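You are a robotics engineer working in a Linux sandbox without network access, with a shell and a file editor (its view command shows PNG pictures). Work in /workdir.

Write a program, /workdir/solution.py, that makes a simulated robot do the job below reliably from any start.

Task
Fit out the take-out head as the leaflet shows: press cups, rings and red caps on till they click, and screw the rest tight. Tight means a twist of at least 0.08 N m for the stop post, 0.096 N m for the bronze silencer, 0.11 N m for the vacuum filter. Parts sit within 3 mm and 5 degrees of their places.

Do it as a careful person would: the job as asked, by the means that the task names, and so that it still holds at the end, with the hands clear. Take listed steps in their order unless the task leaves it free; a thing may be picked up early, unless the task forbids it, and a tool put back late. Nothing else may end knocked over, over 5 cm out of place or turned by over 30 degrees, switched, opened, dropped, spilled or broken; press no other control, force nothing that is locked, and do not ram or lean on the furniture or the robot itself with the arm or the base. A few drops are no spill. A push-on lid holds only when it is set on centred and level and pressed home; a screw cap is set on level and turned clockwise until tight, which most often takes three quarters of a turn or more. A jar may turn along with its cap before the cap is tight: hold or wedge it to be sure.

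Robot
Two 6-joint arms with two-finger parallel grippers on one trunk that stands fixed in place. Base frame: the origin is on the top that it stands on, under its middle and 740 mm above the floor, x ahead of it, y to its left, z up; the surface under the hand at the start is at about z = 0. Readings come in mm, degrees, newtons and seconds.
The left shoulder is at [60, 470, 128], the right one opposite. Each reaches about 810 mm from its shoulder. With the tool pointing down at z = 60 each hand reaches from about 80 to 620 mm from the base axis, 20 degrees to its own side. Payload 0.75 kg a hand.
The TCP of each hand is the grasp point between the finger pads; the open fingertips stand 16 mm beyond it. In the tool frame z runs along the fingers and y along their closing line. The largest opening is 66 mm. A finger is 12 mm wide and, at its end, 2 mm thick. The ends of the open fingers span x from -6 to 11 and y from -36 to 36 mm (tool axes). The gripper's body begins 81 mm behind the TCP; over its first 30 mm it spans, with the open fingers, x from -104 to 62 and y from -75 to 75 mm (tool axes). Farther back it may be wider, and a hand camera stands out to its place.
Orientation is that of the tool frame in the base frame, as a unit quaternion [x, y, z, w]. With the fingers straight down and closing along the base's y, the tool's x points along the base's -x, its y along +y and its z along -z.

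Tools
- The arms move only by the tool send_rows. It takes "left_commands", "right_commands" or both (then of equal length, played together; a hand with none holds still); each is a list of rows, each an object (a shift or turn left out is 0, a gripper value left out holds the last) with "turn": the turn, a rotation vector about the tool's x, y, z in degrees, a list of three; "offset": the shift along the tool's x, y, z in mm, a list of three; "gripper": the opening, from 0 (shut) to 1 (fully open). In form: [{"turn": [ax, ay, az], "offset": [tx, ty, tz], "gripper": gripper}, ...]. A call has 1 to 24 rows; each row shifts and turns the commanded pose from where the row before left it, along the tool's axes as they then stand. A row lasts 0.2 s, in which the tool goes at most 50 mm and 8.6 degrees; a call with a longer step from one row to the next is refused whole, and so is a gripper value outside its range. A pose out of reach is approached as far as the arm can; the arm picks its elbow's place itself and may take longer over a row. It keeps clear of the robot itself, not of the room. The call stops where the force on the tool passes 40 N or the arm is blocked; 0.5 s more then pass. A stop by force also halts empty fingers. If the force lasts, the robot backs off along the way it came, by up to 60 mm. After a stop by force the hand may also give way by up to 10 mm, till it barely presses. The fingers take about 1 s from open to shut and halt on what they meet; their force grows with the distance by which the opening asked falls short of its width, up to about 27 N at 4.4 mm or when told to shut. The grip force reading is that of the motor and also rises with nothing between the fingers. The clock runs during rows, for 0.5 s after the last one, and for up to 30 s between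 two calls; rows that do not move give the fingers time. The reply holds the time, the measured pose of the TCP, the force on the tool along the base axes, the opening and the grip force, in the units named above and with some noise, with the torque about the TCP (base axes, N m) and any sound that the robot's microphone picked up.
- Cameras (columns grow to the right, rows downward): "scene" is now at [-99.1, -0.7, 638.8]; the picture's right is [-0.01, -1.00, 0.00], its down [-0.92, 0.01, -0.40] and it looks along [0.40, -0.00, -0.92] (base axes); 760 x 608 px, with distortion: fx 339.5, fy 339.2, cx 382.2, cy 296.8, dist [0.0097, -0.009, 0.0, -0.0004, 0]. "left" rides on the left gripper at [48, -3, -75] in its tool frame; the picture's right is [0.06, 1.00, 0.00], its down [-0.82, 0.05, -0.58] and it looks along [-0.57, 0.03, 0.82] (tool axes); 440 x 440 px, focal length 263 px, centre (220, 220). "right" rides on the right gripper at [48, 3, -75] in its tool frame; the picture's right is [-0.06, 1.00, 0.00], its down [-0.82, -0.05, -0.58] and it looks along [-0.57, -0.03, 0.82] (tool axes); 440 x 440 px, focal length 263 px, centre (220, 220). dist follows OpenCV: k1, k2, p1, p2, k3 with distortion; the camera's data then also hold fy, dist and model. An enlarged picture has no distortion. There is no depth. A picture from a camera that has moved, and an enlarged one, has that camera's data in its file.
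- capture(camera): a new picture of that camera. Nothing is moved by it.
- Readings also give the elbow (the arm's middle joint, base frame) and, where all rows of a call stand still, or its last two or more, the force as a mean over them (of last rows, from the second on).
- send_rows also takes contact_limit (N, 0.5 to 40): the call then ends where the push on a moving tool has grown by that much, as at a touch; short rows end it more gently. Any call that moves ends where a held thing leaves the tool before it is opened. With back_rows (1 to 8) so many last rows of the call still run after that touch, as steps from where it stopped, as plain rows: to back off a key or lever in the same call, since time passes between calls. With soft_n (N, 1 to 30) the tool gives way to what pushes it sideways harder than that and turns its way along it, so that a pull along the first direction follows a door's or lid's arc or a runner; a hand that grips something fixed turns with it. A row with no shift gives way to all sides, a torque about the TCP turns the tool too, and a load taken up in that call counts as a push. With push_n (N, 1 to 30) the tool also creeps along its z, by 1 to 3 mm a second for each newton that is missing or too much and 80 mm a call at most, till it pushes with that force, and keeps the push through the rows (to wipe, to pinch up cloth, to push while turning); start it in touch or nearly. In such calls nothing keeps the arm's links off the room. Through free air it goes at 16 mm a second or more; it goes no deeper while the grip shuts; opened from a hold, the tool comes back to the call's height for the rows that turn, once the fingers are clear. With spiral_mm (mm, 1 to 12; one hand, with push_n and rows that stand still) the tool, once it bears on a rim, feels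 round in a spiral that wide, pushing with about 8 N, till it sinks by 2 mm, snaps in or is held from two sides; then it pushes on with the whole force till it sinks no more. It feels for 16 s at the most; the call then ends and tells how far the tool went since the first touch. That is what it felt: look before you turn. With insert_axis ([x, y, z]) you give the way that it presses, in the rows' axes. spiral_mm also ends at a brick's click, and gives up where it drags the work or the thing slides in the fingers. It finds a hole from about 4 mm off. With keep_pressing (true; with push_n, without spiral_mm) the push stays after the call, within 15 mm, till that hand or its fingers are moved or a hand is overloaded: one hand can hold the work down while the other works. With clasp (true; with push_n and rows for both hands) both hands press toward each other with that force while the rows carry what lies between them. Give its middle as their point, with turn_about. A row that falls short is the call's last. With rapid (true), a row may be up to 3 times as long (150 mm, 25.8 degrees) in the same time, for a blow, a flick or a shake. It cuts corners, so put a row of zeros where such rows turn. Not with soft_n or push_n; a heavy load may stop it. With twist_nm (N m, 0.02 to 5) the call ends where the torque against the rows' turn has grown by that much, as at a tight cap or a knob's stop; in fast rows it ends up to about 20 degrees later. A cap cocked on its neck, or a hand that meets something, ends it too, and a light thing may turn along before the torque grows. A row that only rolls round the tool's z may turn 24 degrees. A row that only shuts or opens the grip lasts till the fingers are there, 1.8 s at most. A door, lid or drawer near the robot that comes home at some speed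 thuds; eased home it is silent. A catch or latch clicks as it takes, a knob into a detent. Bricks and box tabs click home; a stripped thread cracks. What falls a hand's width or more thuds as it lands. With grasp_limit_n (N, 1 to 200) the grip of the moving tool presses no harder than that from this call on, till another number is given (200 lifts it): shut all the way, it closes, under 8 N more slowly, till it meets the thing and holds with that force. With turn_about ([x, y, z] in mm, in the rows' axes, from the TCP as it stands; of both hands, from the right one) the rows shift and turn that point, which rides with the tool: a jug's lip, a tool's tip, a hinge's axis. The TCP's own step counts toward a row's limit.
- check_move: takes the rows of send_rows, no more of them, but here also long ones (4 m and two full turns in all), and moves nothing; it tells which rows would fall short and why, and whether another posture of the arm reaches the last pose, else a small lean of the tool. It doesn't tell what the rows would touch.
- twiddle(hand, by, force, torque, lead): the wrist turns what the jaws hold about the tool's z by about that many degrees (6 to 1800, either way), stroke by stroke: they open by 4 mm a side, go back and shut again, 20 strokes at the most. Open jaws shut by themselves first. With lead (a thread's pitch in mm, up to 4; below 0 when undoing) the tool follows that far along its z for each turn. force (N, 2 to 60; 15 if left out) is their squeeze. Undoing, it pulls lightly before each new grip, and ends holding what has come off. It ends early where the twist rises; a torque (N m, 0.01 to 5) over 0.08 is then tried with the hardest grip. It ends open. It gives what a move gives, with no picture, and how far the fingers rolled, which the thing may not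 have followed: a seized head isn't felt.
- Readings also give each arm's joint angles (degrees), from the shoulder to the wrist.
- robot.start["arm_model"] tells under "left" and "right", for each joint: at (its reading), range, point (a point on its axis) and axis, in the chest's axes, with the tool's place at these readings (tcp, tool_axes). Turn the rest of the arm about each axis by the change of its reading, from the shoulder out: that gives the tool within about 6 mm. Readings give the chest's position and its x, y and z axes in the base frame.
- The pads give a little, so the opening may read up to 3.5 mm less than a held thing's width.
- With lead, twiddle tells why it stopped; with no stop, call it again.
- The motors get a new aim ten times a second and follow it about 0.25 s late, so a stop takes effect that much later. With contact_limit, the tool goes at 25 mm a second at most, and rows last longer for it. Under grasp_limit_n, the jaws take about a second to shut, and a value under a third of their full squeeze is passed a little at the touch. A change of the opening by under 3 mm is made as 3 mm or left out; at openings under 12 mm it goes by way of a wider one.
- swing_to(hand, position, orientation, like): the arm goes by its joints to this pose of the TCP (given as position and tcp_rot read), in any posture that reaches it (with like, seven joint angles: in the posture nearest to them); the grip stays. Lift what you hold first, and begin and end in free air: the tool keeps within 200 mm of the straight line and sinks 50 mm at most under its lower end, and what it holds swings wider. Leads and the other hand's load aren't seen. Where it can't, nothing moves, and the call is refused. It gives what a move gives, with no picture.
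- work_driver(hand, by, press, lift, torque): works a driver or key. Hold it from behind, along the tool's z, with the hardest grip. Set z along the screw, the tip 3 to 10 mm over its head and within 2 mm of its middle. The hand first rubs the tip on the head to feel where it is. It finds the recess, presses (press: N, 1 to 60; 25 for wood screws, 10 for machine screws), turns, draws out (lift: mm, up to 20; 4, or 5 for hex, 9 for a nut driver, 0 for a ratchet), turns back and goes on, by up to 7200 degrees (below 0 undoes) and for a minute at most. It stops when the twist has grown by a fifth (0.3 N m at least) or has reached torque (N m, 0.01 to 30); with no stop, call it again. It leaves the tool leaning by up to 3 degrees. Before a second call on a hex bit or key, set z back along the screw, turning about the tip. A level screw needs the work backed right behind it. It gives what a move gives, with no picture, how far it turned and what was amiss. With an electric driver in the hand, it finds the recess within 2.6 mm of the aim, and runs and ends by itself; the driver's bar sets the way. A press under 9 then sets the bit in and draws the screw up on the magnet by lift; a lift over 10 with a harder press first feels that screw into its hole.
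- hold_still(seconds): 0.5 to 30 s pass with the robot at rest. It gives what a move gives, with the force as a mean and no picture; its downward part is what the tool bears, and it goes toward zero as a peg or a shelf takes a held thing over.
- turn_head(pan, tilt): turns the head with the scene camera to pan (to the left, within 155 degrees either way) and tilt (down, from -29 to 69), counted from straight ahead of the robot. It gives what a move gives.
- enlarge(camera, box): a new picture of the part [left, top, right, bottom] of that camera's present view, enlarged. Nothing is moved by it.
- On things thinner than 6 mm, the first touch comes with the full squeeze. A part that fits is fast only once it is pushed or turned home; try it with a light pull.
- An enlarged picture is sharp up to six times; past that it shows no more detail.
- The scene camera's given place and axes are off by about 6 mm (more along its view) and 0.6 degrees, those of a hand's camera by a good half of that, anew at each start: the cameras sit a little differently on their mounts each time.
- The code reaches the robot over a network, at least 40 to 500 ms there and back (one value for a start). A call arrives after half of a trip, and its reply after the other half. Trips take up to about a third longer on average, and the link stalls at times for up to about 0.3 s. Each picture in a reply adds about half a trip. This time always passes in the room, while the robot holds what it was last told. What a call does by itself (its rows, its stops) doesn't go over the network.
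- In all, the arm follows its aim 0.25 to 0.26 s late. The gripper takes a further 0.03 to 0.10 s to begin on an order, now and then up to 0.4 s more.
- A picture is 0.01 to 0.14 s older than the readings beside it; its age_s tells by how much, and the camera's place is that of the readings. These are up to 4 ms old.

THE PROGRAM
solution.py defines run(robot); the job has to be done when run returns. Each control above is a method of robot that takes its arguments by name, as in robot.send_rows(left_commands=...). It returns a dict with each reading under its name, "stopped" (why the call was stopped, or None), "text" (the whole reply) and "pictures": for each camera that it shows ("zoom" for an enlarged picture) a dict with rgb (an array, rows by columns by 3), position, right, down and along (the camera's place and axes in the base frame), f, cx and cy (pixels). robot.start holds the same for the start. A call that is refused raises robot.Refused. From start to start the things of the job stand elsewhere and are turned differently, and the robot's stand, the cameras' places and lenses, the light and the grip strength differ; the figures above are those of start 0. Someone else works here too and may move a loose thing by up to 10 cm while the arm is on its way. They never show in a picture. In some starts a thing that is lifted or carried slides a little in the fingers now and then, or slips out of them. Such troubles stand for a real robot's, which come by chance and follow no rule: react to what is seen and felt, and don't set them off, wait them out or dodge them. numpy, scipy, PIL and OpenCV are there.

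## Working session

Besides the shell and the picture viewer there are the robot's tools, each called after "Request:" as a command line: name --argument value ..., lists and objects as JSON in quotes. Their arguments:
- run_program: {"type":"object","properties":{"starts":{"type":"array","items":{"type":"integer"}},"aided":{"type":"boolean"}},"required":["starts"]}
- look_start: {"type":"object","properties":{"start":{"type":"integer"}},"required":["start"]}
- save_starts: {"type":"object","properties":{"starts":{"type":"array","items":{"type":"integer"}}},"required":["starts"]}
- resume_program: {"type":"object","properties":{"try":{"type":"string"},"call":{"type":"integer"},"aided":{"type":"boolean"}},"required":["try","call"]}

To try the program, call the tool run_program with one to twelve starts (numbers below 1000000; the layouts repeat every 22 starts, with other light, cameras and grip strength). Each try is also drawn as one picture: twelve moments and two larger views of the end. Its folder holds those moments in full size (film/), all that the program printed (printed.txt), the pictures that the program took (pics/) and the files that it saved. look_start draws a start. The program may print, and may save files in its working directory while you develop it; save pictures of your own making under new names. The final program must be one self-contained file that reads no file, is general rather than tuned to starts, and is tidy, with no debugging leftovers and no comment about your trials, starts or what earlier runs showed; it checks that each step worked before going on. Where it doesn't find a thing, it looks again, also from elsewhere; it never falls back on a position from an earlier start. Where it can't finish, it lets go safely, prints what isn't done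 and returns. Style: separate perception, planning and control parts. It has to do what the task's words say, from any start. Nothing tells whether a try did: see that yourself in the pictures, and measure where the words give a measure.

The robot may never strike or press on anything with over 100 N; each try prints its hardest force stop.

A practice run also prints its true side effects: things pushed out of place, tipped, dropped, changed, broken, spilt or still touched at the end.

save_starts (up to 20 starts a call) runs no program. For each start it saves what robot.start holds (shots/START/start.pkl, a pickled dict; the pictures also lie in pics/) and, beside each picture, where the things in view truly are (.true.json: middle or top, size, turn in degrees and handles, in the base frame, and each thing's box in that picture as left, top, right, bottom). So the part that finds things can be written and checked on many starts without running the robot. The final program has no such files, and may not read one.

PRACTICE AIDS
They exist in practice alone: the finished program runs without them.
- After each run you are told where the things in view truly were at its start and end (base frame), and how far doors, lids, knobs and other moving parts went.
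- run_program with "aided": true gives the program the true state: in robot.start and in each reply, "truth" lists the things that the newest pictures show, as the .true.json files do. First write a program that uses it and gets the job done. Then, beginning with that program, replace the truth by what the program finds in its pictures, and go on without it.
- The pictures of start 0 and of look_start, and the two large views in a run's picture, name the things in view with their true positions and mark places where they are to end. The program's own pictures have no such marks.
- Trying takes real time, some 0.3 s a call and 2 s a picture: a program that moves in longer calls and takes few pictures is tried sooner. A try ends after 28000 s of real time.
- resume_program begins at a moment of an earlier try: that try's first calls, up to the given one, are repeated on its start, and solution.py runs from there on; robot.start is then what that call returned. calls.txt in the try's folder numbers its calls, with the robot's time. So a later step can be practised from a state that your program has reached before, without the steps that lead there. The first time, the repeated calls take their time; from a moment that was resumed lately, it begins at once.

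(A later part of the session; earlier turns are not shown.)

```bash
cd /workdir; cat src/g_job.py
```

```text
class Job:
    ATTEMPTS = 7

    def __init__(self, robot):
        self.robot, self.eyes = robot, Eyes(robot)
        self.calibration = self.eyes.calibration
        self.arms = [Arm(robot, side, self.calibration) for side in SIDES]
        self.setbacks = 0

    # Getting about

    def travel(self, arm, goal):
        """Takes a hand to this stance, or to travelling height above it, with the other hand out of the way."""
        if goal is not PARKED:
            self.make_room_for(arm)
        arm.rise_to(TRAVEL_HEIGHT)
        goal = np.r_[goal[:2], max(goal[2], TRAVEL_HEIGHT), goal[3:]]
        arm.glide(plan_route(Room(self.eyes), arm.chain, arm.shape, arm.stance, goal))

    def park(self, arm):
        if abs(arm.stance - PARKED)[:3].max() > 20:
            self.travel(arm, PARKED)

    def make_room_for(self, arm):
        for other in self.arms:
            if other is not arm:
                self.park(other)

    def hover(self, arm, tool):
        self.travel(arm, stance_of(arm.chain, tool))
        arm.settle(tool, 4, tries=3)

    def open_ways(self, ways):
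        """Those of these ways down that their arms can go, each with its arm; first those with room to spare."""
        for margin, clearance in ((8, 2), (4, 2), (0, -1)):
            for way in ways:
                if way.clearance > clearance:
                    arm, = (arm for arm in self.arms if arm.chain is way.chain)
                    self.make_room_for(arm)
                    if arm.can_descend(way.tool, margin):
                        yield arm, way

    def reachable(self, ways):
        """The best open way with its arm; after setbacks a later one, so as not to fail alike again."""
        found = list(islice(self.open_ways(ways), max(self.setbacks, 1)))
        if not found:
            raise Mishap('there is no clear way for a hand')
        return found[-1]

    def nearest_arm(self, point):
        return min(self.arms, key=lambda arm: distance_from(arm.chain, point))

    # Looking about

    def survey(self):
        for arm in self.arms:
            self.park(arm)
        self.eyes.survey()

    def search(self, kind):
        """Looks over the table with the hands' cameras for a part that the scene camera doesn't show."""
        for arm in self.arms:
            arm.grip(Arm.FULL_OPENING)
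            for stance in plan_sweep(Room(self.eyes), arm.chain):
                self.travel(arm, stance)
                self.eyes.sight_parts(self.eyes.hand_view(arm, close=False), carry(arm.tool, (-30, 0, 0)), 140)
                if self.eyes.loose(kind):
                    return
        raise Mishap(f'no loose {kind.name} is to be seen')

    def prepare(self):
        """Clears the view, then calibrates each arm on the plate."""
        for arm in self.arms:
            start = arm.stance
            arm.glide(stances_through([start, np.r_[CORRIDOR, start[1:]], PARKED]))
        self.eyes.survey()
        for arm in self.arms:
            good = 0
            for stance in plan_looks(Room(self.eyes), arm.chain, self.eyes.plate):
                self.travel(arm, stance)
                arm.settle(tools_at(arm.chain, stance)[0], 25, tries=1)
                good += self.eyes.sight_plate(self.eyes.hand_view(arm, calibrate=not good), lost=not good)
            if good < 2:
                raise Mishap(f'the {arm.side} camera does not find the plate')
        self.calibration.loosen(0)
        self.survey()

    # Handling a loose part

    def pick(self, part, seat):
        """Picks the part up with the arm that is best placed for it and for its seat. Gives that arm."""
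        kind = part.kind
        for _ in range(4):
            arm, way = self.reachable(plan_picks(Room(self.eyes, without=part), [arm.chain for arm in self.arms], part, seat))
            arm.grip(wide_opening(kind))
            self.hover(arm, raised(way.tool, 30) @ frame((0, 0, -30)))
            axis, part = part.pose[:3, 2], self.eyes.sight_around(self.eyes.hand_view(arm, close=False), part)
            grasp = grasp_of(arm.chain, part, way.roll, way.lean)
            if (norm(step_of(inv(way.tool) @ grasp)) < 15 and axis @ part.pose[:3, 2] > 0.9
                    and Room(self.eyes, without=part).clearance_above(grasp, arm.shape) > min(way.clearance - 2, 4)):
                break
        else:
            raise Mishap(f'there is no sure grasp of the {kind.name}')
        for _ in range(2):
            arm.settle(grasp, 1, rise=30, tries=4)
            self.eyes.sight_again(self.eyes.hand_view(arm, wide=False), part)
            grasp = grasp_of(arm.chain, part, way.roll, way.lean)
            if norm((grasp - arm.tool)[:3, 3]) < (1.4 if kind.twist else 2.2):
                break
        arm.grip(0)
        arm.held = held_by(arm.tool, part)
        if not arm.holds:
            raise Mishap(f'the fingers missed the {kind.name}')
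        self.eyes.parts.remove(part)
        arm.rise_to(TRAVEL_HEIGHT)
        self.check_hold(arm)
        return arm

    def check_hold(self, arm):
        if not arm.holds:
            raise Mishap(f'the {arm.held.kind.name} has slipped out of the fingers')

    def let_go(self, arm, kind):
        arm.ease()
        arm.held = None
        arm.grip(2 * kind.solid.radius + 10)

    def lower(self, arm, goal, depth=0.0):
        """Lets the tool sink without force till it rests on something or is at this height over the goal."""
        for _ in range(24):
            height = arm.height_over(goal)
            if height < depth + 0.3 or arm.clicked:
                break
            arm.bear(goal, sink=min(2.5 if height < 15 else 5, height - depth + 0.5))
            if arm.height_over(goal) > height - 0.5:
                break

    def set_down(self, arm, taker):
        """Puts the held part on a free place, as upright as can be, for the taker to pick up. Gives the part."""
        kind, tilt = arm.held.kind, resting_tilt(pivot_of(arm.held))
        _, way = self.reachable(plan_deposits(Room(self.eyes), self.eyes.plate, arm.chain, arm.held, taker.chain))
        self.hover(arm, raised(way.tool, 45))
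        self.check_hold(arm)
        seen = self.eyes.sight_held(self.eyes.hand_view(arm, wide=False), arm)
        goal = depositing(arm.chain, arm.held, way.place, way.roll, tilt)
        arm.settle(raised(goal, 5 if seen else 16), 2)
        arm.clicked = False
        self.lower(arm, goal, -4)
        self.let_go(arm, kind)
        self.eyes.parts.append(resting_at(arm.chain, kind, way.place, way.roll, tilt))
        arm.rise_to(TRAVEL_HEIGHT)
        return self.eyes.parts[-1]

    def fetch(self, site):
        """Gives an arm that holds a part for this site foot down, after standing it up or passing it over."""
        if not self.eyes.loose(site.kind):
            self.survey()
        if not self.eyes.loose(site.kind):
            self.search(site.kind)
        seat = self.eyes.seat(site)
        parts = sorted(self.eyes.loose(site.kind), key=lambda part: (not part.upright, norm(part.middle - seat)))
        part = parts[self.setbacks // 2 % len(parts)]
        for _ in range(5):
            arm = self.pick(part, seat)
            slanted = abs(pivot_of(arm.held)) > SLIGHT + 3
            if not slanted and distance_from(arm.chain, seat) <= REACH:
                return arm
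            part = self.set_down(arm, arm if slanted else self.nearest_arm(seat))
        raise Mishap(f'the {site.kind.name} does not get to where it is needed')

    # Working at a site

    def best_roll(self, arm, site, tool_for):
        return self.reachable(plan_seatings(Room(self.eyes, without=site), arm.chain, site.kind, tool_for))[1].roll

    def seating_roll(self, arm, site):
        return self.best_roll(arm, site, lambda roll: seating(arm.chain, arm.held, self.eyes.seat(site), roll))

    def look_at_held(self, arm, view):
        self.check_hold(arm)
        if not self.eyes.sight_held(view, arm) or abs(pivot_of(arm.held)) > SLIGHT + 8:
            raise Mishap(f'the {arm.held.kind.name} does not sit well in the fingers')

    def line_up(self, arm, site, roll):
        """Brings the held part just over its pin. Gives the tool's frame for the part in its seat."""
        kind = site.kind
        above = (CUP.seat + CUP.solid.height - RING.seat if kind is RING else kind.entry) + 1.5

        def goal():
            return seating(arm.chain, arm.held, self.eyes.seat(site), roll)

        self.hover(arm, raised(goal(), max(kind.entry + 35, above + 20)))
        view = self.eyes.hand_view(arm)
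        self.look_at_held(arm, view)
        self.calibration.loosen(2, arm.side)
        if not self.eyes.sight_plate(view):
            raise Mishap('the plate is not where it was')
        for _ in range(3):
            aimed = goal()
            arm.settle(raised(aimed, above), 0.6)
            self.look_at_held(arm, self.eyes.hand_view(arm, wide=False))
            if norm((goal() - aimed)[:2, 3]) < 0.7:
                break
        arm.clicked = False
        return goal()

    def gap_at(self, arm, site):
        self.calibration.loosen(3, arm.side)
        return self.eyes.sight_fitted(self.eyes.hand_view(arm), site)

    def come_back(self, arm, site, opening, goal, above=0.0):
        """Brings the fingers to a part that sits on its pin; the goal gives their frame for the part in its seat."""
        arm.grip(opening)
        self.hover(arm, raised(goal(), 45))
        gap = self.gap_at(arm, site)
        arm.settle(raised(goal(), gap + above), 0.6)
        arm.clicked = False

    def press(self, arm, goal, jam=np.inf):
        """Pushes harder and harder till the part clicks home. Gives up early if it stays above the jam's height."""
        self.lower(arm, goal)
        for force in range(2, 25, 2):
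            if arm.clicked or arm.stopped or arm.height_over(goal) < -4 or (force > 10 and arm.height_over(goal) > jam):
                break
            arm.bear(goal, sink=1, force=force)
        return arm.clicked or arm.height_over(goal) < jam

    def press_on(self, arm, site):
        roll = self.seating_roll(arm, site)
        for jam in (site.kind.entry - 4, site.kind.entry - 4, np.inf):
            if self.press(arm, self.line_up(arm, site, roll), jam):
                break
        site.filled = True
        self.let_go(arm, site.kind)
        return arm.clicked

    def press_again(self, arm, site):
        """Pushes with the fingertips on top of a part that sits on its pin."""
        solid = site.kind.solid

        def tool_for(roll):
            return holding(arm.chain, self.eyes.seat(site) + (0, 0, solid.height), (3.5, 0, TIP), roll, 0)

        roll = self.best_roll(arm, site, tool_for)
        self.come_back(arm, site, 2 * solid.radius - 5.5 if solid.bore else 3, lambda: tool_for(roll), above=3)
        self.press(arm, tool_for(roll))
        arm.ease()
        return True

    def stroke_at(self, arm, site):
        return plan_stroke(Room(self.eyes, without=site), arm.chain, site.kind, self.eyes.seat(site))

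    def screw_on(self, arm, site):
        stroke, centred = self.stroke_at(arm, site), is_centred(arm.held)
        goal = self.line_up(arm, site, stroke[0] if centred else self.seating_roll(arm, site))
        self.lower(arm, goal)
        arm.bear(goal, sink=1, force=2)
        centred, arm.held, site.filled = centred and is_centred(arm.held), None, True
        if centred:
            return self.tighten(arm, site.kind, *stroke)
        self.let_go(arm, site.kind)
        return self.screw_again(arm, site)

    def screw_again(self, arm, site):
        """Takes hold squarely of a part that sits on its pin, and tightens it."""
        stroke = self.stroke_at(arm, site)

        def goal():
            return grasp_of(arm.chain, Part(site.kind, frame(self.eyes.seat(site))), stroke[0], 0)

        self.come_back(arm, site, wide_opening(site.kind), goal)
        arm.grip(0)
        arm.bear(goal(), sink=1, force=2)
        return self.tighten(arm, site.kind, *stroke)

    def tighten(self, arm, kind, first, last):
        """Screws stroke by stroke till the twist rises, then in small steps. Tells whether it got tight."""
        twist = 0
        for stroke in range(int(1700 // (first - last)) + 1):
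            if stroke:
                arm.grip(2 * kind.solid.radius + 9)
                arm.roll(arm.stance[3] - first)
                arm.grip(0)
            arm.roll(arm.stance[3] - last, twist_nm=kind.twist + 0.01)
            if arm.stopped:
                for _ in range(6):
                    arm.roll(5)
                    twist = max(twist, arm.twist)
                    if twist > 1.6 * kind.twist + 0.08:
                        break
                break
            if not stroke:
                arm.ease()
        arm.grip(2 * kind.solid.radius + 10)
        return twist > kind.twist + 0.08

    # The whole job

    def fit(self, site):
        screwed = site.kind.twist > 0
        if site.filled:
            arm = self.nearest_arm(self.eyes.seat(site))
            home = (self.screw_again if screwed else self.press_again)(arm, site)
        else:
            arm = self.fetch(site)
            home = (self.screw_on if screwed else self.press_on)(arm, site)
        arm.rise_to(arm.tool[2, 3] + 45)
        site.done = self.gap_at(arm, site) < (2.5 if arm.clicked else 1.5) and home
        if not site.done:
            raise Mishap(f'the {site.kind.name} is not home')

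    def stand_down(self):
        """Puts down whatever a hand still holds, and takes both out of the way."""
        for arm in self.arms:
            if arm.holds:
                self.set_down(arm, arm)
            arm.held = None
            if arm.shut:
                arm.grip(arm.opening + 10)
        for arm in self.arms:
            self.park(arm)

    def persist(self, step, *arguments):
        """Tries a step till it works, taking stock anew after each mishap."""
        for attempt in range(self.ATTEMPTS):
            self.setbacks = attempt
            try:
                if attempt:
                    self.stand_down()
                    self.eyes.survey()
                return step(*arguments)
            except (Mishap, self.robot.Refused) as mishap:
                print(f'Setback: {mishap}')
        raise Mishap('no attempt is left')

    def do(self):
        self.persist(self.prepare)
        for site in self.eyes.sites:
            self.persist(self.fit, site)


def run(robot):
    job = Job(robot)
    for step in (job.do, job.stand_down):
        try:
            step()
        except (Mishap, robot.Refused) as trouble:
            print(f'Stopped: {trouble}')
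    missing = [site.kind.name for site in job.eyes.sites if not site.done]
    print('Not done: ' + ', '.join(missing) if missing else 'The take-out head is fitted out.')
```

```bash
cd /workdir; cat src/a_geom.py src/b_things.py
```

```text
"""Fits out the take-out head: cups, rings and caps are pressed on, the rest is screwed tight.

The file has four parts: the models of the things and of the arms, perception, planning and control.
Lengths are in mm and angles in degrees; a frame is a 4 x 4 matrix.
"""
from dataclasses import dataclass
from itertools import islice

import cv2
import numpy as np
from scipy.spatial.transform import Rotation

# ======================================================================================================
# Geometry
# ======================================================================================================

inv = np.linalg.inv
norm = np.linalg.norm


def frame(position=(0, 0, 0), turn=(0, 0, 0)):
    """The frame with this origin and rotation vector."""
    result = np.eye(4)
    result[:3, :3] = cv2.Rodrigues(np.radians(np.array(turn, float)))[0]
    result[:3, 3] = position
    return result


def frame_of(axes, position):
    result = np.eye(4)
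    result[:3, :3] = Rotation.from_matrix(axes).as_matrix()
    result[:3, 3] = position
    return result


def nudge(step):
    """The frame for a six-vector of shift and turn."""
    return frame(step[:3], step[3:])


def step_of(pose):
    return np.r_[pose[:3, 3], Rotation.from_matrix(pose[:3, :3]).as_rotvec(degrees=True)]


def carry(pose, points):
    return np.asarray(points, float) @ pose[:3, :3].T + pose[:3, 3]


def raised(pose, height):
    return frame((0, 0, height)) @ pose


def between(start, end, share):
    pose = start @ frame(turn=step_of(inv(start) @ end)[3:] * share)
    pose[:3, 3] = start[:3, 3] + (end[:3, 3] - start[:3, 3]) * share
    return pose


def pointing_down(position, yaw):
    """The tool with its fingers down; at yaw 0 they close along y and the camera looks ahead."""
    return frame(position, (0, 0, yaw)) @ np.diag([-1.0, 1, -1, 1])


def yaw_of(tool):
    return np.degrees(np.arctan2(-tool[0, 1], tool[1, 1]))


def wrapped(angle):
    return (angle + 180) % 360 - 180


def unit(vectors):
    return vectors / np.maximum(norm(vectors, axis=-1, keepdims=True), 1e-9)


class Chain:
    """The six joints of an arm."""
    JOINTS = [0, 1, 3, 4, 5, 6]

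    def __init__(self, model, chest):
        self.rest = np.array(model['at'])[self.JOINTS]
        self.limits = np.array(model['range'])[self.JOINTS]
        self.points = carry(chest, np.array(model['point'])[self.JOINTS])
        self.axes = unit(np.array(model['axis'])[self.JOINTS]) @ chest[:3, :3].T
        self.tool = chest @ frame_of(np.array(model['tool_axes']).T, model['tcp'])
        self.shoulder = self.points[1]

    def solve(self, angles):
        """The tool's frame, its Jacobian (mm and degrees for each degree) and the joints' places."""
        pose, axes, points = np.eye(4), [], []
        for axis, point, angle in zip(self.axes, self.points, angles - self.rest):
            axes.append(pose[:3, :3] @ axis)
            points.append(carry(pose, point))
            link = frame(turn=axis * angle)
            link[:3, 3] = point - link[:3, :3] @ point
            pose = pose @ link
        pose, axes, points = pose @ self.tool, np.array(axes), np.array(points)
        return pose, np.vstack([np.radians(np.cross(axes, pose[:3, 3] - points).T), axes.T]), points

    def forward(self, angles):
        return self.solve(angles)[0]

    def inverse(self, goal, angles):
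        """The joint angles for this tool frame that lie nearest to the given ones."""
        angles = np.array(angles, float)
        for _ in range(30):
            pose, jacobian, _ = self.solve(angles)
            miss = np.r_[goal[:3, 3] - pose[:3, 3], step_of(goal @ inv(pose))[3:]]
            change = np.linalg.solve(jacobian.T @ jacobian + 1e-5 * np.eye(6), jacobian.T @ miss)
            angles += change * min(1, 25 / max(abs(change).max(), 1e-9))
            if abs(change).max() < 1e-3:
                break
        return angles


# ======================================================================================================
# The things of the job
# ======================================================================================================

def ramp(value, low, high):
    return np.clip((value - low) / (high - low), 0, 1)


# Each colour tells from 0 to 1 how well a tone fits it. A tone is log(r / g), log(b / g) and brightness.

def green(red, blue, light):
    return (ramp(-(red + blue) / 2, 0.06, 0.11) * ramp(-red, 0.02, 0.08) * ramp(blue, -0.55, -0.4)
            * ramp(-blue, -0.04, 0.03) * ramp(light, 15, 28))


def pale(red, blue, light):
    return ramp(abs(red + blue) / 2, 0.13, 0.08) * ramp(abs(red - blue), 0.35, 0.25) * ramp(light, 55, 80)


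def dark(red, blue, light):
    """Black that mirrors the table looks like the table in deep shadow, so both count half."""
    greenness = -(red + blue) / 2
    dim = ramp(light, 85, 62) * ramp(greenness * light, 13, 8)
    neutral = ramp(light, 140, 60) * ramp(greenness, 0.19, 0.13)
    return ramp(np.hypot(red, blue), 0.5, 0.3) * np.maximum(0.45 * dim, neutral)


def grey(red, blue, light):
    return ramp(abs(red + blue) / 2, 0.15, 0.09) * ramp(abs(red - blue), 0.4, 0.3)


def cup_blue(red, blue, light):
    return ramp(blue - red, 0.55, 0.85) * ramp(blue, 0.2, 0.35)


def cap_red(red, blue, light):
    return ramp(red, 0.5, 0.7) * ramp(blue, -0.5, -0.35)


def mirroring_red(red, blue, light):
    return ramp(red, 0.1, 0.6) * ramp(blue, -0.5, -0.35)


def brass(red, blue, light):
    return ramp(-blue, 0.33, 0.5) * ramp(red, -0.05, 0.08)


def bronze(red, blue, light):
    return brass(red, blue, light) * ramp(-blue, 1.4, 1.15)


def yellow(red, blue, light):
    return ramp(-blue, 0.85, 1.15) * ramp(red, -0.05, 0.08)


def dark_or_brass(red, blue, light):
    return np.maximum(dark(red, blue, light), brass(red, blue, light))


def mirroring_brass(red, blue, light):
    return ramp(-blue, 0.35, 0.5) * ramp(red - blue, 0.25, 0.4)


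@dataclass
class Edges:
    """Points on a body's outline with their outward normals, and the colours expected on either side."""
    points: np.ndarray
    normals: np.ndarray
    inside: object = None
    outside: object = None

    def where(self, keep):
        return Edges(self.points[keep], self.normals[keep], self.inside, self.outside)


def edges_along(points, tangents, outwards, eye, inside=None, outside=None):
    normals = unit(np.cross(tangents, eye - points))
    return Edges(points, normals * np.sign((normals * outwards).sum(1))[:, None], inside, outside)


class Solid:
    """A body turned about z, given by (radius, height) pairs from its foot up.

    Creases are circles that show on it. The foot is a height and the colour below it, None if that is
    no use for finding it. The bore is the radius and height of a hole through it. The groove is the
    height of a dark line round it, which tells its ends apart.
    """

    def __init__(self, profile, colour=None, creases=(), foot=(-1, None), bore=None, groove=None):
        self.profile, self.colour = np.array(profile, float), colour
        self.creases, self.foot, self.bore, self.groove = creases, foot, bore, groove
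        self.radius, self.height = self.profile.max(0)
        self.levels = np.union1d(self.profile[:, 1], np.linspace(self.profile[0, 1], self.height, 30))

    def radius_at(self, heights):
        return np.interp(heights, self.profile[:, 1], self.profile[:, 0], left=-9, right=-9)

    def hides(self, points, eye, margin, or_behind=False):
        """Whether the body, grown by the margin, lies on the way from each point to the eye."""
        rays = eye - points
        at_levels = (self.levels - points[:, 2:]) / np.where(abs(rays[:, 2:]) < 1e-6, 1e-6, rays[:, 2:])
        nearest = -(points[:, :2] * rays[:, :2]).sum(1) / np.maximum((rays[:, :2] ** 2).sum(1), 1e-6)
        shares = np.c_[at_levels, nearest]
        radii = np.c_[np.tile(self.radius_at(self.levels), (len(points), 1)),
                      self.radius_at(points[:, 2] + nearest * rays[:, 2])]
        hit = np.hypot(points[:, :1] + shares * rays[:, :1], points[:, 1:2] + shares * rays[:, 1:2]) < radii + margin
        return (hit if or_behind else hit & (shares > 2e-3)).any(1)

    @staticmethod
    def circle(radius, height, spacing):
        angles = np.linspace(0, 2 * np.pi, max(12, int(2 * np.pi * radius / spacing)), endpoint=False)
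        outwards = np.c_[np.cos(angles), np.sin(angles), 0 * angles]
        return outwards * radius + (0, 0, height), np.cross((0, 0, 1), outwards), outwards

    def silhouette(self, eye, spacing):
        pieces = []
        for radius, height in self.profile:
            points, tangents, _ = self.circle(radius, height, spacing)
            pieces.append((points, tangents, points - (0, 0, (self.height + self.profile[0, 1]) / 2)))
        for (low_r, low_z), (high_r, high_z) in zip(self.profile, self.profile[1:]):
            if high_z - low_z < 0.8:
                continue
            cosine = (low_r - (low_r - high_r) / (high_z - low_z) * (eye[2] - low_z)) / max(norm(eye[:2]), 1e-6)
            count = max(1, int((high_z - low_z) / spacing))
            for side in (1, -1) if abs(cosine) < 1 else ():
                angle = np.arctan2(eye[1], eye[0]) + side * np.arccos(cosine)
                outward = np.array([np.cos(angle), np.sin(angle), 0])
                along = outward * (high_r - low_r) + (0, 0, high_z - low_z)
                points = outward * low_r + (0, 0, low_z) + np.outer((np.arange(count) + 0.5) / count, along)
                pieces.append((points, np.tile(along, (count, 1)), np.tile(outward, (count, 1))))
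        edges = edges_along(*map(np.vstack, zip(*pieces)), eye, self.colour)
        return edges.where(~self.hides(edges.points, eye, -0.04, or_behind=True))

    def outline(self, eye, spacing):
        """All edges that show from the eye's place."""
        silhouette = self.silhouette(eye, spacing)
        low = (silhouette.points[:, 2] < self.foot[0]) & (eye[2] > 0 or self.foot[1] is not None)
        found = [silhouette.where(~low)]
        if self.foot[1]:
            found.append(Edges(silhouette.points[low], silhouette.normals[low], self.foot[1]))
        for crease in self.creases:
            edges = edges_along(*self.circle(*crease, spacing), eye)
            found.append(edges.where(~self.hides(edges.points, eye, -0.3)))
        if self.bore and abs(eye[2] - self.height / 2) > self.height + 0.6 * norm(eye[:2]):
            radius, top = self.bore
            mouth = top if eye[2] > 0 else 0
            for height in (0, top):
                edges = edges_along(*self.circle(radius, height, spacing), eye)
                crossing = edges.points + (eye - edges.points) * (mouth - height) / (eye[2] - height)
                found.append(edges.where(norm(crossing[:, :2], axis=1) < radius + 0.01))
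        return found

    def hull(self):
        return np.vstack([self.circle(radius, height, 4)[0] for radius, height in self.profile])

    def turned(self, angle):
        """The step that turns the body about y through its middle."""
        return frame((0, 0, self.height / 2), (0, angle, 0)) @ frame((0, 0, -self.height / 2))


@dataclass(eq=False)
class Kind:
    name: str
    solid: Solid
    mark: object        # the colour by which it is found
    pin: Solid          # what it goes on
    seat: float         # height of its foot when it is home
    entry: float        # how far above its seat it first meets its pin
    hold: float         # height of the fingertips above its foot in a grasp
    twist: float = 0.0  # N m that make it tight; 0 for a part that is pressed on
    squash: float = 1.0  # its width in a full grip as a share of its free width


PLATE_TOP, PLATE_BOTTOM, PLATE_HALF = 32.0, 20.0, np.array([55.6, 139.45])

CUP = Kind('suction cup', Solid([(8.5, 0), (8.5, 11), (10.5, 13.5), (7.5, 16), (10.5, 18.5), (7.5, 20), (11, 25)],
                                cup_blue, [(11, 25)]),
           cup_blue, Solid([(4, 39), (4, 48), (2.7, 50)], brass), seat=39, entry=11, hold=7.5, squash=0.7)
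RING = Kind('centring ring', Solid([(19.5, 0), (19.5, 35.5), (19, 36)], pale, foot=(7, None), bore=(14.3, 33), groove=6),
            pale, Solid([(14, 32), (14, 37.7), (12.7, 39)]), seat=32, entry=7, hold=17)
CAP = Kind('blanking cap', Solid([(7.5, 0), (7.5, 7), (7.75, 7.3), (7.75, 17), (7.5, 17.3), (7.5, 19), (6.5, 20)],
                                 mirroring_red, [(6.5, 20)]),
           cap_red, Solid([(3, 32), (3, 41), (1.7, 43)]), seat=32, entry=11, hold=8)
SILENCER = Kind('bronze silencer', Solid([(11, 0), (11, 7.5), (10.5, 7.8), (10.5, 21.7), (8, 35.8), (6, 38)],
                                         brass, [(6, 38), (8, 35.8), (10.5, 7.7)], foot=(8, mirroring_brass)),
                bronze, Solid([(4, 32), (4, 38), (3, 40)], brass), seat=32, entry=8, hold=13, twist=0.096)
FILTER = Kind('vacuum filter', Solid([(15, 0), (15.2, 9.5), (14.5, 10), (14.5, 36), (12, 40)],
                                     brass, [(12, 40), (14.6, 10)], foot=(10.5, dark_or_brass)),
              yellow, Solid([(6, 32), (6, 38), (5, 40)], brass), seat=32, entry=8, hold=14, twist=0.11)
POST = Kind('stop post', Solid([(9.5, 0), (9.5, 19), (9.75, 19.3), (9.75, 38), (9.5, 38.3), (9.5, 40), (8, 42)],
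                               dark, [(8, 42), (9.5, 40)]),
            dark, Solid([(3, 32), (3, 38), (2, 40)]), seat=32, entry=8, hold=13, twist=0.08)
KINDS = (CUP, RING, CAP, SILENCER, FILTER, POST)


@dataclass(eq=False)
class Site:
    """A place on the plate, in the plate's frame: x toward the row of pins, y along the rows."""
    kind: Kind
    x: float
    y: float
    filled: bool = False
    done: bool = False

    @property
    def base(self):
        return np.array([self.x, self.y, 0.0])

    @property
    def seat(self):
        return frame((self.x, self.y, self.kind.seat))


def leaflet_sites():
    """The places in the order of the leaflet's steps."""
    return ([Site(kind, -28, y) for kind in (CUP, RING) for y in (-102, -34, 34, 102)]
            + [Site(CAP, 36, -22), Site(CAP, 36, 22), Site(SILENCER, 36, -72), Site(FILTER, 36, 70),
               Site(POST, 36, -124), Site(POST, 36, 124)])


@dataclass(eq=False)
class Part:
    """A loose part; its frame has the origin in its foot and z along its axis."""
    kind: Kind
    pose: np.ndarray
    quality: float = 1.0

    @property
    def middle(self):
        return carry(self.pose, (0, 0, self.kind.solid.height / 2))

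    @property
    def upright(self):
        return self.pose[2, 2] > 0.9

    @property
    def lying(self):
        return abs(self.pose[2, 2]) < 0.7


LEAFLET_HALF, LEAFLET_TOP, LEAFLET_DEPTH = 210, np.array([142, 0, 265]), 193
POLE_FOOT = Solid([(48.5, 0), (48.5, 55)], grey)
POLE_BLOCKS, POLE_RADIUS = ((50, 68), (36, 112)), 16   # radius and top of each block
POLE_ENDS = np.array([(0, 0, 105), (-110, 0, 600.0)])


def box_points(xs, ys, zs):
    return np.stack(np.meshgrid(xs, ys, zs), -1).reshape(-1, 3).astype(float)


def plate_solids(sites):
    """The pins and fitted parts that show on the plate, each with its place."""
    ringed = {site.y for site in sites if site.kind is RING and site.filled}
    return [(site.kind.solid, site.seat[:3, 3]) if site.filled else (site.kind.pin, site.base)
            for site in sites if not (site.kind is CUP and site.y in ringed)]


def plate_outline(sites, eye, spacing):
    solids = plate_solids(sites)
    rim = []
    for axis, side in ((0, 1), (0, -1), (1, 1), (1, -1)):
        outward, along, length = np.eye(3)[axis] * side, np.eye(3)[1 - axis], PLATE_HALF[1 - axis] - 4
        if eye @ outward < PLATE_HALF[axis] - 3:
            points = outward * PLATE_HALF[axis] + (0, 0, PLATE_TOP) + np.outer(np.arange(-length, length, 2 * spacing), along)
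            rim.append(edges_along(points, along, outward, eye, grey, green))
    groups = [(None, edges) for edges in rim]
    for index, (solid, place) in enumerate(solids):
        for edges in solid.outline(eye - place, spacing):
            edges.points = edges.points + place
            groups.append((index, edges.where(edges.points[:, 2] > place[2] + solid.profile[0, 1] + 0.5)))
    points = np.vstack([edges.points for _, edges in groups])
    owners = np.concatenate([np.full(len(edges.points), -1 if owner is None else owner) for owner, edges in groups])
    hidden = np.zeros(len(points), bool)
    for index, (solid, place) in enumerate(solids):
        near = (owners != index) & (norm((points - place)[:, :2], axis=1) < solid.radius + 2 * solid.height)
        hidden[near] |= solid.hides(points[near] - place, eye - place, 1.0)
    cuts = np.cumsum([len(edges.points) for _, edges in groups])[:-1]
    return [edges.where(~gone) for (_, edges), gone in zip(groups, np.split(hidden, cuts))]


def finger_outline(opening, eye):
    """The edges of both fingers that stand out in a hand camera's picture, in the tool frame."""
    found = []
    for side in (1, -1):
        near, far, outer, near_root, far_root = (np.array([x, side * (opening / 2 + y), z]) for x, y, z in (
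            (8.5, -0.1, 14.85), (-1.25, -0.1, 14.9), (8.5, 1.35, 14.85), (14.2, 15.7, -15), (-12.35, 3.1, -15)))
        for start, end, outward, count in ((near, far, -side, 6), (outer, near_root, side, 16), (far, far_root, -side, 16)):
            points = start + np.outer(np.linspace(0.15, 0.85, count), end - start)
            found.append(edges_along(points, end - start, np.array([0, outward, 0]), eye, dark))
    return found


def finger_hulls(opening):
    """Convex point sets in the tool frame that cover what the fingers hide from the hand's camera."""
    blade = [(9.5, -0.8, 16), (9.5, 2.5, 16), (-2.5, -0.8, 16), (-2.5, 2.5, 16), (-25, 5, -45), (22, 32, -45),
             (-25, 60, -45), (18, 4, -45), (-32, 6, -66), (18, 40, -60)]
    root = [(19, 14, -24), (19, 40, -30), (19, 60, -45), (-25, 6, -45), (-32, 6, -66), (18, 40, -60)]
    return [(np.array(points) + (0, opening / 2, 0)) * (1, side, 1) for points in (blade, root) for side in (1, -1)]


def plate_marks(sites, inset):
    """Points of the plate and of the table round it, with the colour that each should show and a weight."""
    def rim(grown, height):
        x, y = PLATE_HALF + grown
        return np.vstack([box_points((-x, x), np.linspace(-y, y, 12), height),
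                          box_points(np.linspace(-x, x, 6), (-y, y), height)])

    marks = [(rim(-inset, PLATE_TOP), grey, 1), (rim(inset, PLATE_TOP - 5), green, 1)]
    coloured = [(solid, place) for solid, place in plate_solids(sites) if solid.colour not in (None, pale)]
    return marks + [(solid.circle(0.6 * solid.radius, solid.height - 3, 9)[0] + place, solid.colour, 1 / len(coloured))
                    for solid, place in coloured]


def leaflet_marks():
    """The same for the leaflet, whose frame lies in the middle of its front edge with x pointing behind it."""
    up, ends = unit(LEAFLET_TOP), np.array([-LEAFLET_HALF, LEAFLET_HALF])
    edge, slope = box_points(0, np.linspace(*ends, 24), 0), np.outer(np.linspace(15, 280, 8), up)

    def sides(share):
        return np.vstack([slope + (0, end * share, 0) for end in ends])

    return [(edge + 8 * up, pale, 2), (edge - (10, 0, 0), green, 2), (sides(0.96), pale, 1), (sides(1.05), green, 1)]
```

```bash
cd /workdir; cat src/c_see.py
```

```text
# ======================================================================================================
# Perception
# ======================================================================================================

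def tones_of(colours):
    logs = np.log(np.maximum(colours, 0) + 8)
    return logs[..., 0] - logs[..., 1], logs[..., 2] - logs[..., 1], colours.mean(-1)


def white_balance(rgb):
    """The gains for red, green and blue that give the table's top its usual tone in a camera's pictures."""
    colours = cv2.GaussianBlur(np.asarray(rgb, np.float32), (0, 0), 1.5)
    red, blue, light = tones_of(colours)
    table = (green(red, blue, light) > 0.5) & (light > 50)
    if table.mean() < 0.02:
        return np.ones(3, np.float32)
    cast = np.clip([np.median(red[table]) + 0.22, 0, np.median(blue[table]) + 0.15], -0.1, 0.1)
    return (np.clip(130 / np.percentile(light[table], 75), 0.75, 1.5) * np.exp(-1.07 * cast)).astype(np.float32)


class Picture:
    """An undistorted picture with its lens, and a mask of what can't be trusted in it."""

    def __init__(self, data, gains):
        self.colours = cv2.GaussianBlur(np.asarray(data['rgb'], np.float32), (0, 0), 0.7) * gains
        self.focal, self.centre = data['f'], np.array([data['cx'], data['cy']])
        self.size = np.array(self.colours.shape[1::-1])
        self.clear = np.ones(self.colours.shape[:2], np.float32)
        self.maps = {}

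    def project(self, points):
        return points[..., :2] / np.maximum(points[..., 2:], 1.0) * self.focal + self.centre

    @staticmethod
    def read(image, pixels, outside=0.0, how=cv2.INTER_LINEAR):
        """The image's values at a two-dimensional array of pixels."""
        return cv2.remap(image, (np.clip(pixels, -9, 9999) - 0.5).astype(np.float32), None, how,
                         borderMode=cv2.BORDER_CONSTANT, borderValue=outside)

    def cover(self, points):
        """Masks the convex hull of these points of the camera's frame."""
        corners = cv2.convexHull(np.clip(self.project(points), -9999, 9999).astype(np.int32))
        cv2.fillConvexPoly(self.clear, corners, 0.0)
        cv2.polylines(self.clear, [corners], True, 0.0, 5)

    def map_of(self, colour):
        if colour not in self.maps:
            self.maps[colour] = colour(*tones_of(self.colours)).astype(np.float32)
        return self.maps[colour] * self.clear

    def shows(self, point, margin):
        pixel = self.project(point)
        return (pixel > margin).all() and (pixel < self.size - margin).all()

    def find_edges(self, pose, edges, reach, masked):
        """Searches along the normals. Gives the shifts in mm, whether found, whether in view, and mm a pixel."""
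        points, normals = carry(pose, edges.points), edges.normals @ pose[:3, :3].T
        pixels = self.project(points)
        slope = (self.project(points + 0.01 * normals) - pixels) * 100
        grain = 1 / np.maximum(norm(slope, axis=1), 1e-3)
        reach = np.clip(reach / np.median(grain), 2.0, 30.0)
        steps = np.arange(-np.ceil(reach) - 3, np.ceil(reach) + 3.1, 0.5)
        lines = pixels[:, None] + steps[None, :, None] * unit(slope)[:, None]
        shown = (points[:, 2] > 20) & (pixels > 4).all(1) & (pixels < self.size - 4).all(1)
        colours = self.read(self.colours, np.clip(lines, 2, self.size - 2), how=cv2.INTER_CUBIC)
        change = norm(colours[:, 2:] - colours[:, :-2], axis=2)
        before, strength, after = change[:, 4:-6], change[:, 5:-5], change[:, 6:-4]
        score = np.where((strength >= before) & (strength > after) & (strength > 5), strength / (strength + 25), 0)
        if edges.inside is not None:
            tones = tones_of(colours)
            inside = edges.inside(*tones)
            outside = edges.outside(*tones) if edges.outside else 1 - inside
            if edges.inside is pale:
                outside = 0.5 + outside / 2
            gate = inside[:, 1:-11] * outside[:, 11:-1]
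            score *= gate * (gate > 0.2)
        clear = self.read(self.clear, lines) > 0.9
        unmasked = clear[:, len(steps) // 2 - 3] & clear[:, len(steps) // 2 + 3]
        if masked or edges.inside in (dark, dark_or_brass):
            score *= clear[:, 3:-9] & clear[:, 9:-3]
            shown &= unmasked
        steps = steps[6:-6]
        best = np.arange(len(points)), (score * np.exp(-(steps / reach) ** 2)).argmax(1)
        bend = np.minimum(before[best] - 2 * strength[best] + after[best], -1e-6)
        shifts = (steps[best[1]] + 0.25 * (before[best] - after[best]) / bend) * grain
        found = shown & (score[best] > 0)
        return shifts, found, found | (shown & unmasked), grain


@dataclass
class Fit:
    pose: np.ndarray          # the body in the camera's frame
    information: np.ndarray   # what the edges alone tell about a step from that pose
    pull: np.ndarray          # information times the step that they ask for
    width: float              # the body's scale along its y
    support: float            # the share of its silhouette in view that lies on edges
    length: float             # mm of silhouette that lie on edges
    match: float              # mm of all its outline that lie on edges, counted by how closely


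def align(pictures, outline, pose, spread, reaches, masked=True, width=1.0, width_spread=1e-4):
    """Moves a body's outline onto the edges in pictures from one viewpoint.

    The outline is a function of the eye's place; spread is the covariance of a step of the body's pose.
    The last picture is the sharpest and serves wherever it shows the body.
    """
    prior = np.diag(np.r_[np.zeros(6), width_spread ** -2])
    prior[:6, :6] = inv(spread)
    state, fit = np.zeros(7), Fit(pose, np.zeros((6, 6)), np.zeros(6), width, 0.0, 0.0, 0.0)
    for reach in reaches:
        current, scale = pose @ nudge(state[:6]), np.array([1, width + state[6], 1])
        eye = inv(current)[:3, 3]
        spacing = np.clip(3 * norm(eye) / pictures[-1].focal, 1.0, 2.5)
        rows, shifts, noise, on_edge, in_view = [], [], [], 0, 0
        for edges in outline(eye / scale, spacing):
            edges = Edges(edges.points * scale, unit(edges.normals / scale), edges.inside, edges.outside)
            for picture in reversed(pictures):
                if not len(edges.points):
                    break
                shift, found, shown, grain = picture.find_edges(current, edges, reach, masked)
                points, normals = edges.points[found], edges.normals[found]
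                rows.append(np.c_[normals, np.radians(np.cross(points, normals)), points[:, 1] * normals[:, 1]])
                shifts.append(shift[found])
                noise.append((0.1 + 0.35 * grain[found]) * (1 if edges.inside else 1.5))
                if edges.inside:
                    on_edge += (found & (abs(shift) < 0.3 + 0.9 * grain)).sum()
                    in_view += shown.sum()
                edges = edges.where(~shown)
        if not on_edge and not sum(map(len, shifts)):
            return fit
        rows, shifts, noise, step = np.vstack(rows), np.concatenate(shifts), np.concatenate(noise), np.zeros(7)
        for _ in range(4):
            tolerance = np.maximum(1.5 * noise, reach / 4)
            weights = spacing / 4 / noise ** 2 / (1 + ((shifts - rows @ step) / tolerance) ** 2) ** 2
            information, pull = rows.T @ (rows * weights[:, None]), rows.T @ (weights * shifts)
            step = np.linalg.solve(information + prior, pull - prior @ state)
        refined = current @ nudge(step[:6])
        state = np.r_[step_of(inv(pose) @ refined), state[6] + step[6]]
        fit = Fit(refined, information[:6, :6], (pull - information @ step)[:6], width + state[6],
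                  on_edge / max(in_view, 1), on_edge * spacing, 4 * (weights * noise ** 2).sum())
    return fit


def spread_of(*deviations):
    return np.diag(np.square(deviations))


def about(span, step):
    return np.arange(-(span // step), span // step + 1) * step


def scan(picture, pose, marks, shifts, turns=((0, 0, 0),)):
    """Scores a body's marks for each shift and turn of its pose. Gives the scores and these steps."""
    maps = {colour: picture.map_of(colour) for _, colour, _ in marks}
    moved = (shifts @ pose[:3, :3].T).astype(np.float32)[:, None]
    scores, steps = [], []
    for turn in turns:
        turned = pose @ frame(turn=turn)
        scores.append(np.zeros(len(shifts)))
        for points, colour, weight in marks:
            pixels = picture.project(carry(turned, points).astype(np.float32) + moved)
            scores[-1] += weight * picture.read(maps[colour], pixels).mean(1)
        steps.append(np.c_[shifts, np.tile(turn, (len(shifts), 1))])
    return np.concatenate(scores) / max(sum(max(weight, 0) for _, _, weight in marks), 1), np.vstack(steps)


def best_pose(picture, pose, marks, shifts, turns=((0, 0, 0),)):
    scores, steps = scan(picture, pose, marks, shifts, turns)
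    return scores.max(), pose @ nudge(steps[scores.argmax()])


def silhouette_marks(solid, pose, margin):
    """Marks just inside and just outside a body that has this pose in the camera's frame."""
    marks = []
    for edges in solid.outline(inv(pose)[:3, 3], 2.5):
        if edges.inside and len(edges.points):
            marks += [(edges.points - margin * edges.normals, edges.inside, len(edges.points)),
                      (edges.points + margin * edges.normals, edges.inside, -len(edges.points))]
    return marks


def resting_poses(solid):
    """The ways in which a part can rest round the origin: on its foot, on its side or on its head."""
    lying = [frame((0, 0, solid.radius - solid.height / 2), (0, 0, yaw)) @ solid.turned(90) for yaw in range(0, 360, 20)]
    return [np.eye(4)] + lying + ([] if solid.groove else [solid.turned(180)])


def groove_depth(pictures, solid, pose):
    """How much darker a body with this pose in the camera's frame is at its groove than next to it."""
    eye = inv(pose)[:3, 3]
    angles = np.arctan2(eye[1], eye[0]) + np.radians(about(30, 5))
    arc = np.c_[solid.radius * np.cos(angles), solid.radius * np.sin(angles), 0 * angles + solid.groove]
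    points = carry(pose, np.array([arc + (0, 0, shift) for shift in (-2.5, 0, 2.5)]))
    picture = sharpest(pictures, points[1].mean(0), 15)
    below, at, above = picture.read(picture.colours, picture.project(points)).mean(2)
    return max(np.median(1 - (at + 1) / (np.minimum(below, above) + 1)), 0)


def sharpest(pictures, point, margin):
    return [picture for picture in pictures if picture is pictures[0] or picture.shows(point, margin)][-1]


def fit_resting(pictures, camera, kind, pose):
    """Fits a part that rests near this pose. Gives None if it isn't there."""
    solid = kind.solid
    spread = spread_of(1, 5, 5, 10, 3, 0.01) if Part(kind, pose).lying else spread_of(5, 5, 1, 0.3, 0.3, 0.01)
    fit = align(pictures, solid.outline, inv(camera) @ pose, spread, (4, 2.5, 1.5, 1, 0.7))
    if fit.support < 0.55 or fit.length < 1.2 * (solid.radius + solid.height):
        return None
    other_way = fit.pose @ solid.turned(180)
    flipped = solid.groove and groove_depth(pictures, solid, other_way) > groove_depth(pictures, solid, fit.pose) + 0.1
    return Part(kind, camera @ (other_way if flipped else fit.pose), fit.support)


def part_near(pictures, camera, kind, place):
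    """The part of this kind that rests near the place, or None."""
    picture = sharpest(pictures, carry(inv(camera), place), 40)
    margin = max(1.2, norm(camera[:3, 3] - place) / picture.focal * 1.6)
    shifts, guesses = box_points(about(14, 2), about(14, 2), 0), []
    for rest in resting_poses(kind.solid):
        pose = inv(camera) @ frame(place) @ rest
        score, pose = best_pose(picture, pose, silhouette_marks(kind.solid, pose, margin), shifts @ rest[:3, :3])
        guesses.append((score + (0.06 if rest[2, 2] > 0.9 else 0), camera @ pose))
        if guesses[0][0] > 0.92:
            break
    guesses.sort(key=lambda guess: -guess[0])
    parts = [fit_resting(pictures, camera, kind, pose) for score, pose in guesses[:4] if score > 0.4]
    parts = [part for part in parts if part and part.quality > (0.65 if part.upright else 0.82)]
    return max(parts, key=lambda part: part.quality + 0.05 * part.upright, default=None)


def parts_among(pictures, camera, kind, places):
    """The parts of this kind that rest at any of these places."""
    solid = kind.solid
    rough = [(solid.circle(0.8 * solid.radius, 0.6 * solid.height, 9)[0], kind.mark, 1),
             (solid.circle(1.3 * np.hypot(solid.radius, solid.height / 2) + 5, solid.height / 2, 9)[0], kind.mark, -1)]
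    scores, found = scan(pictures[0], inv(camera), rough, places)[0], []
    for _ in range(10):
        if scores.max() < 0.35:
            break
        place = places[scores.argmax()]
        scores[norm(places - place, axis=1) < 1.5 * solid.radius + 8] = 0
        found.append(part_near(pictures, camera, kind, place))
    return list(filter(None, found))


def without_doubles(parts):
    """Of parts that overlap, keeps the one that explains most."""
    kept = []
    for part in sorted(parts, key=lambda part: -part.quality ** 2 * part.kind.solid.radius ** 0.5):
        if all(norm((part.middle - other.middle)[:2]) > 0.9 * (part.kind.solid.radius + other.kind.solid.radius)
               for other in kept):
            kept.append(part)
    return kept
```

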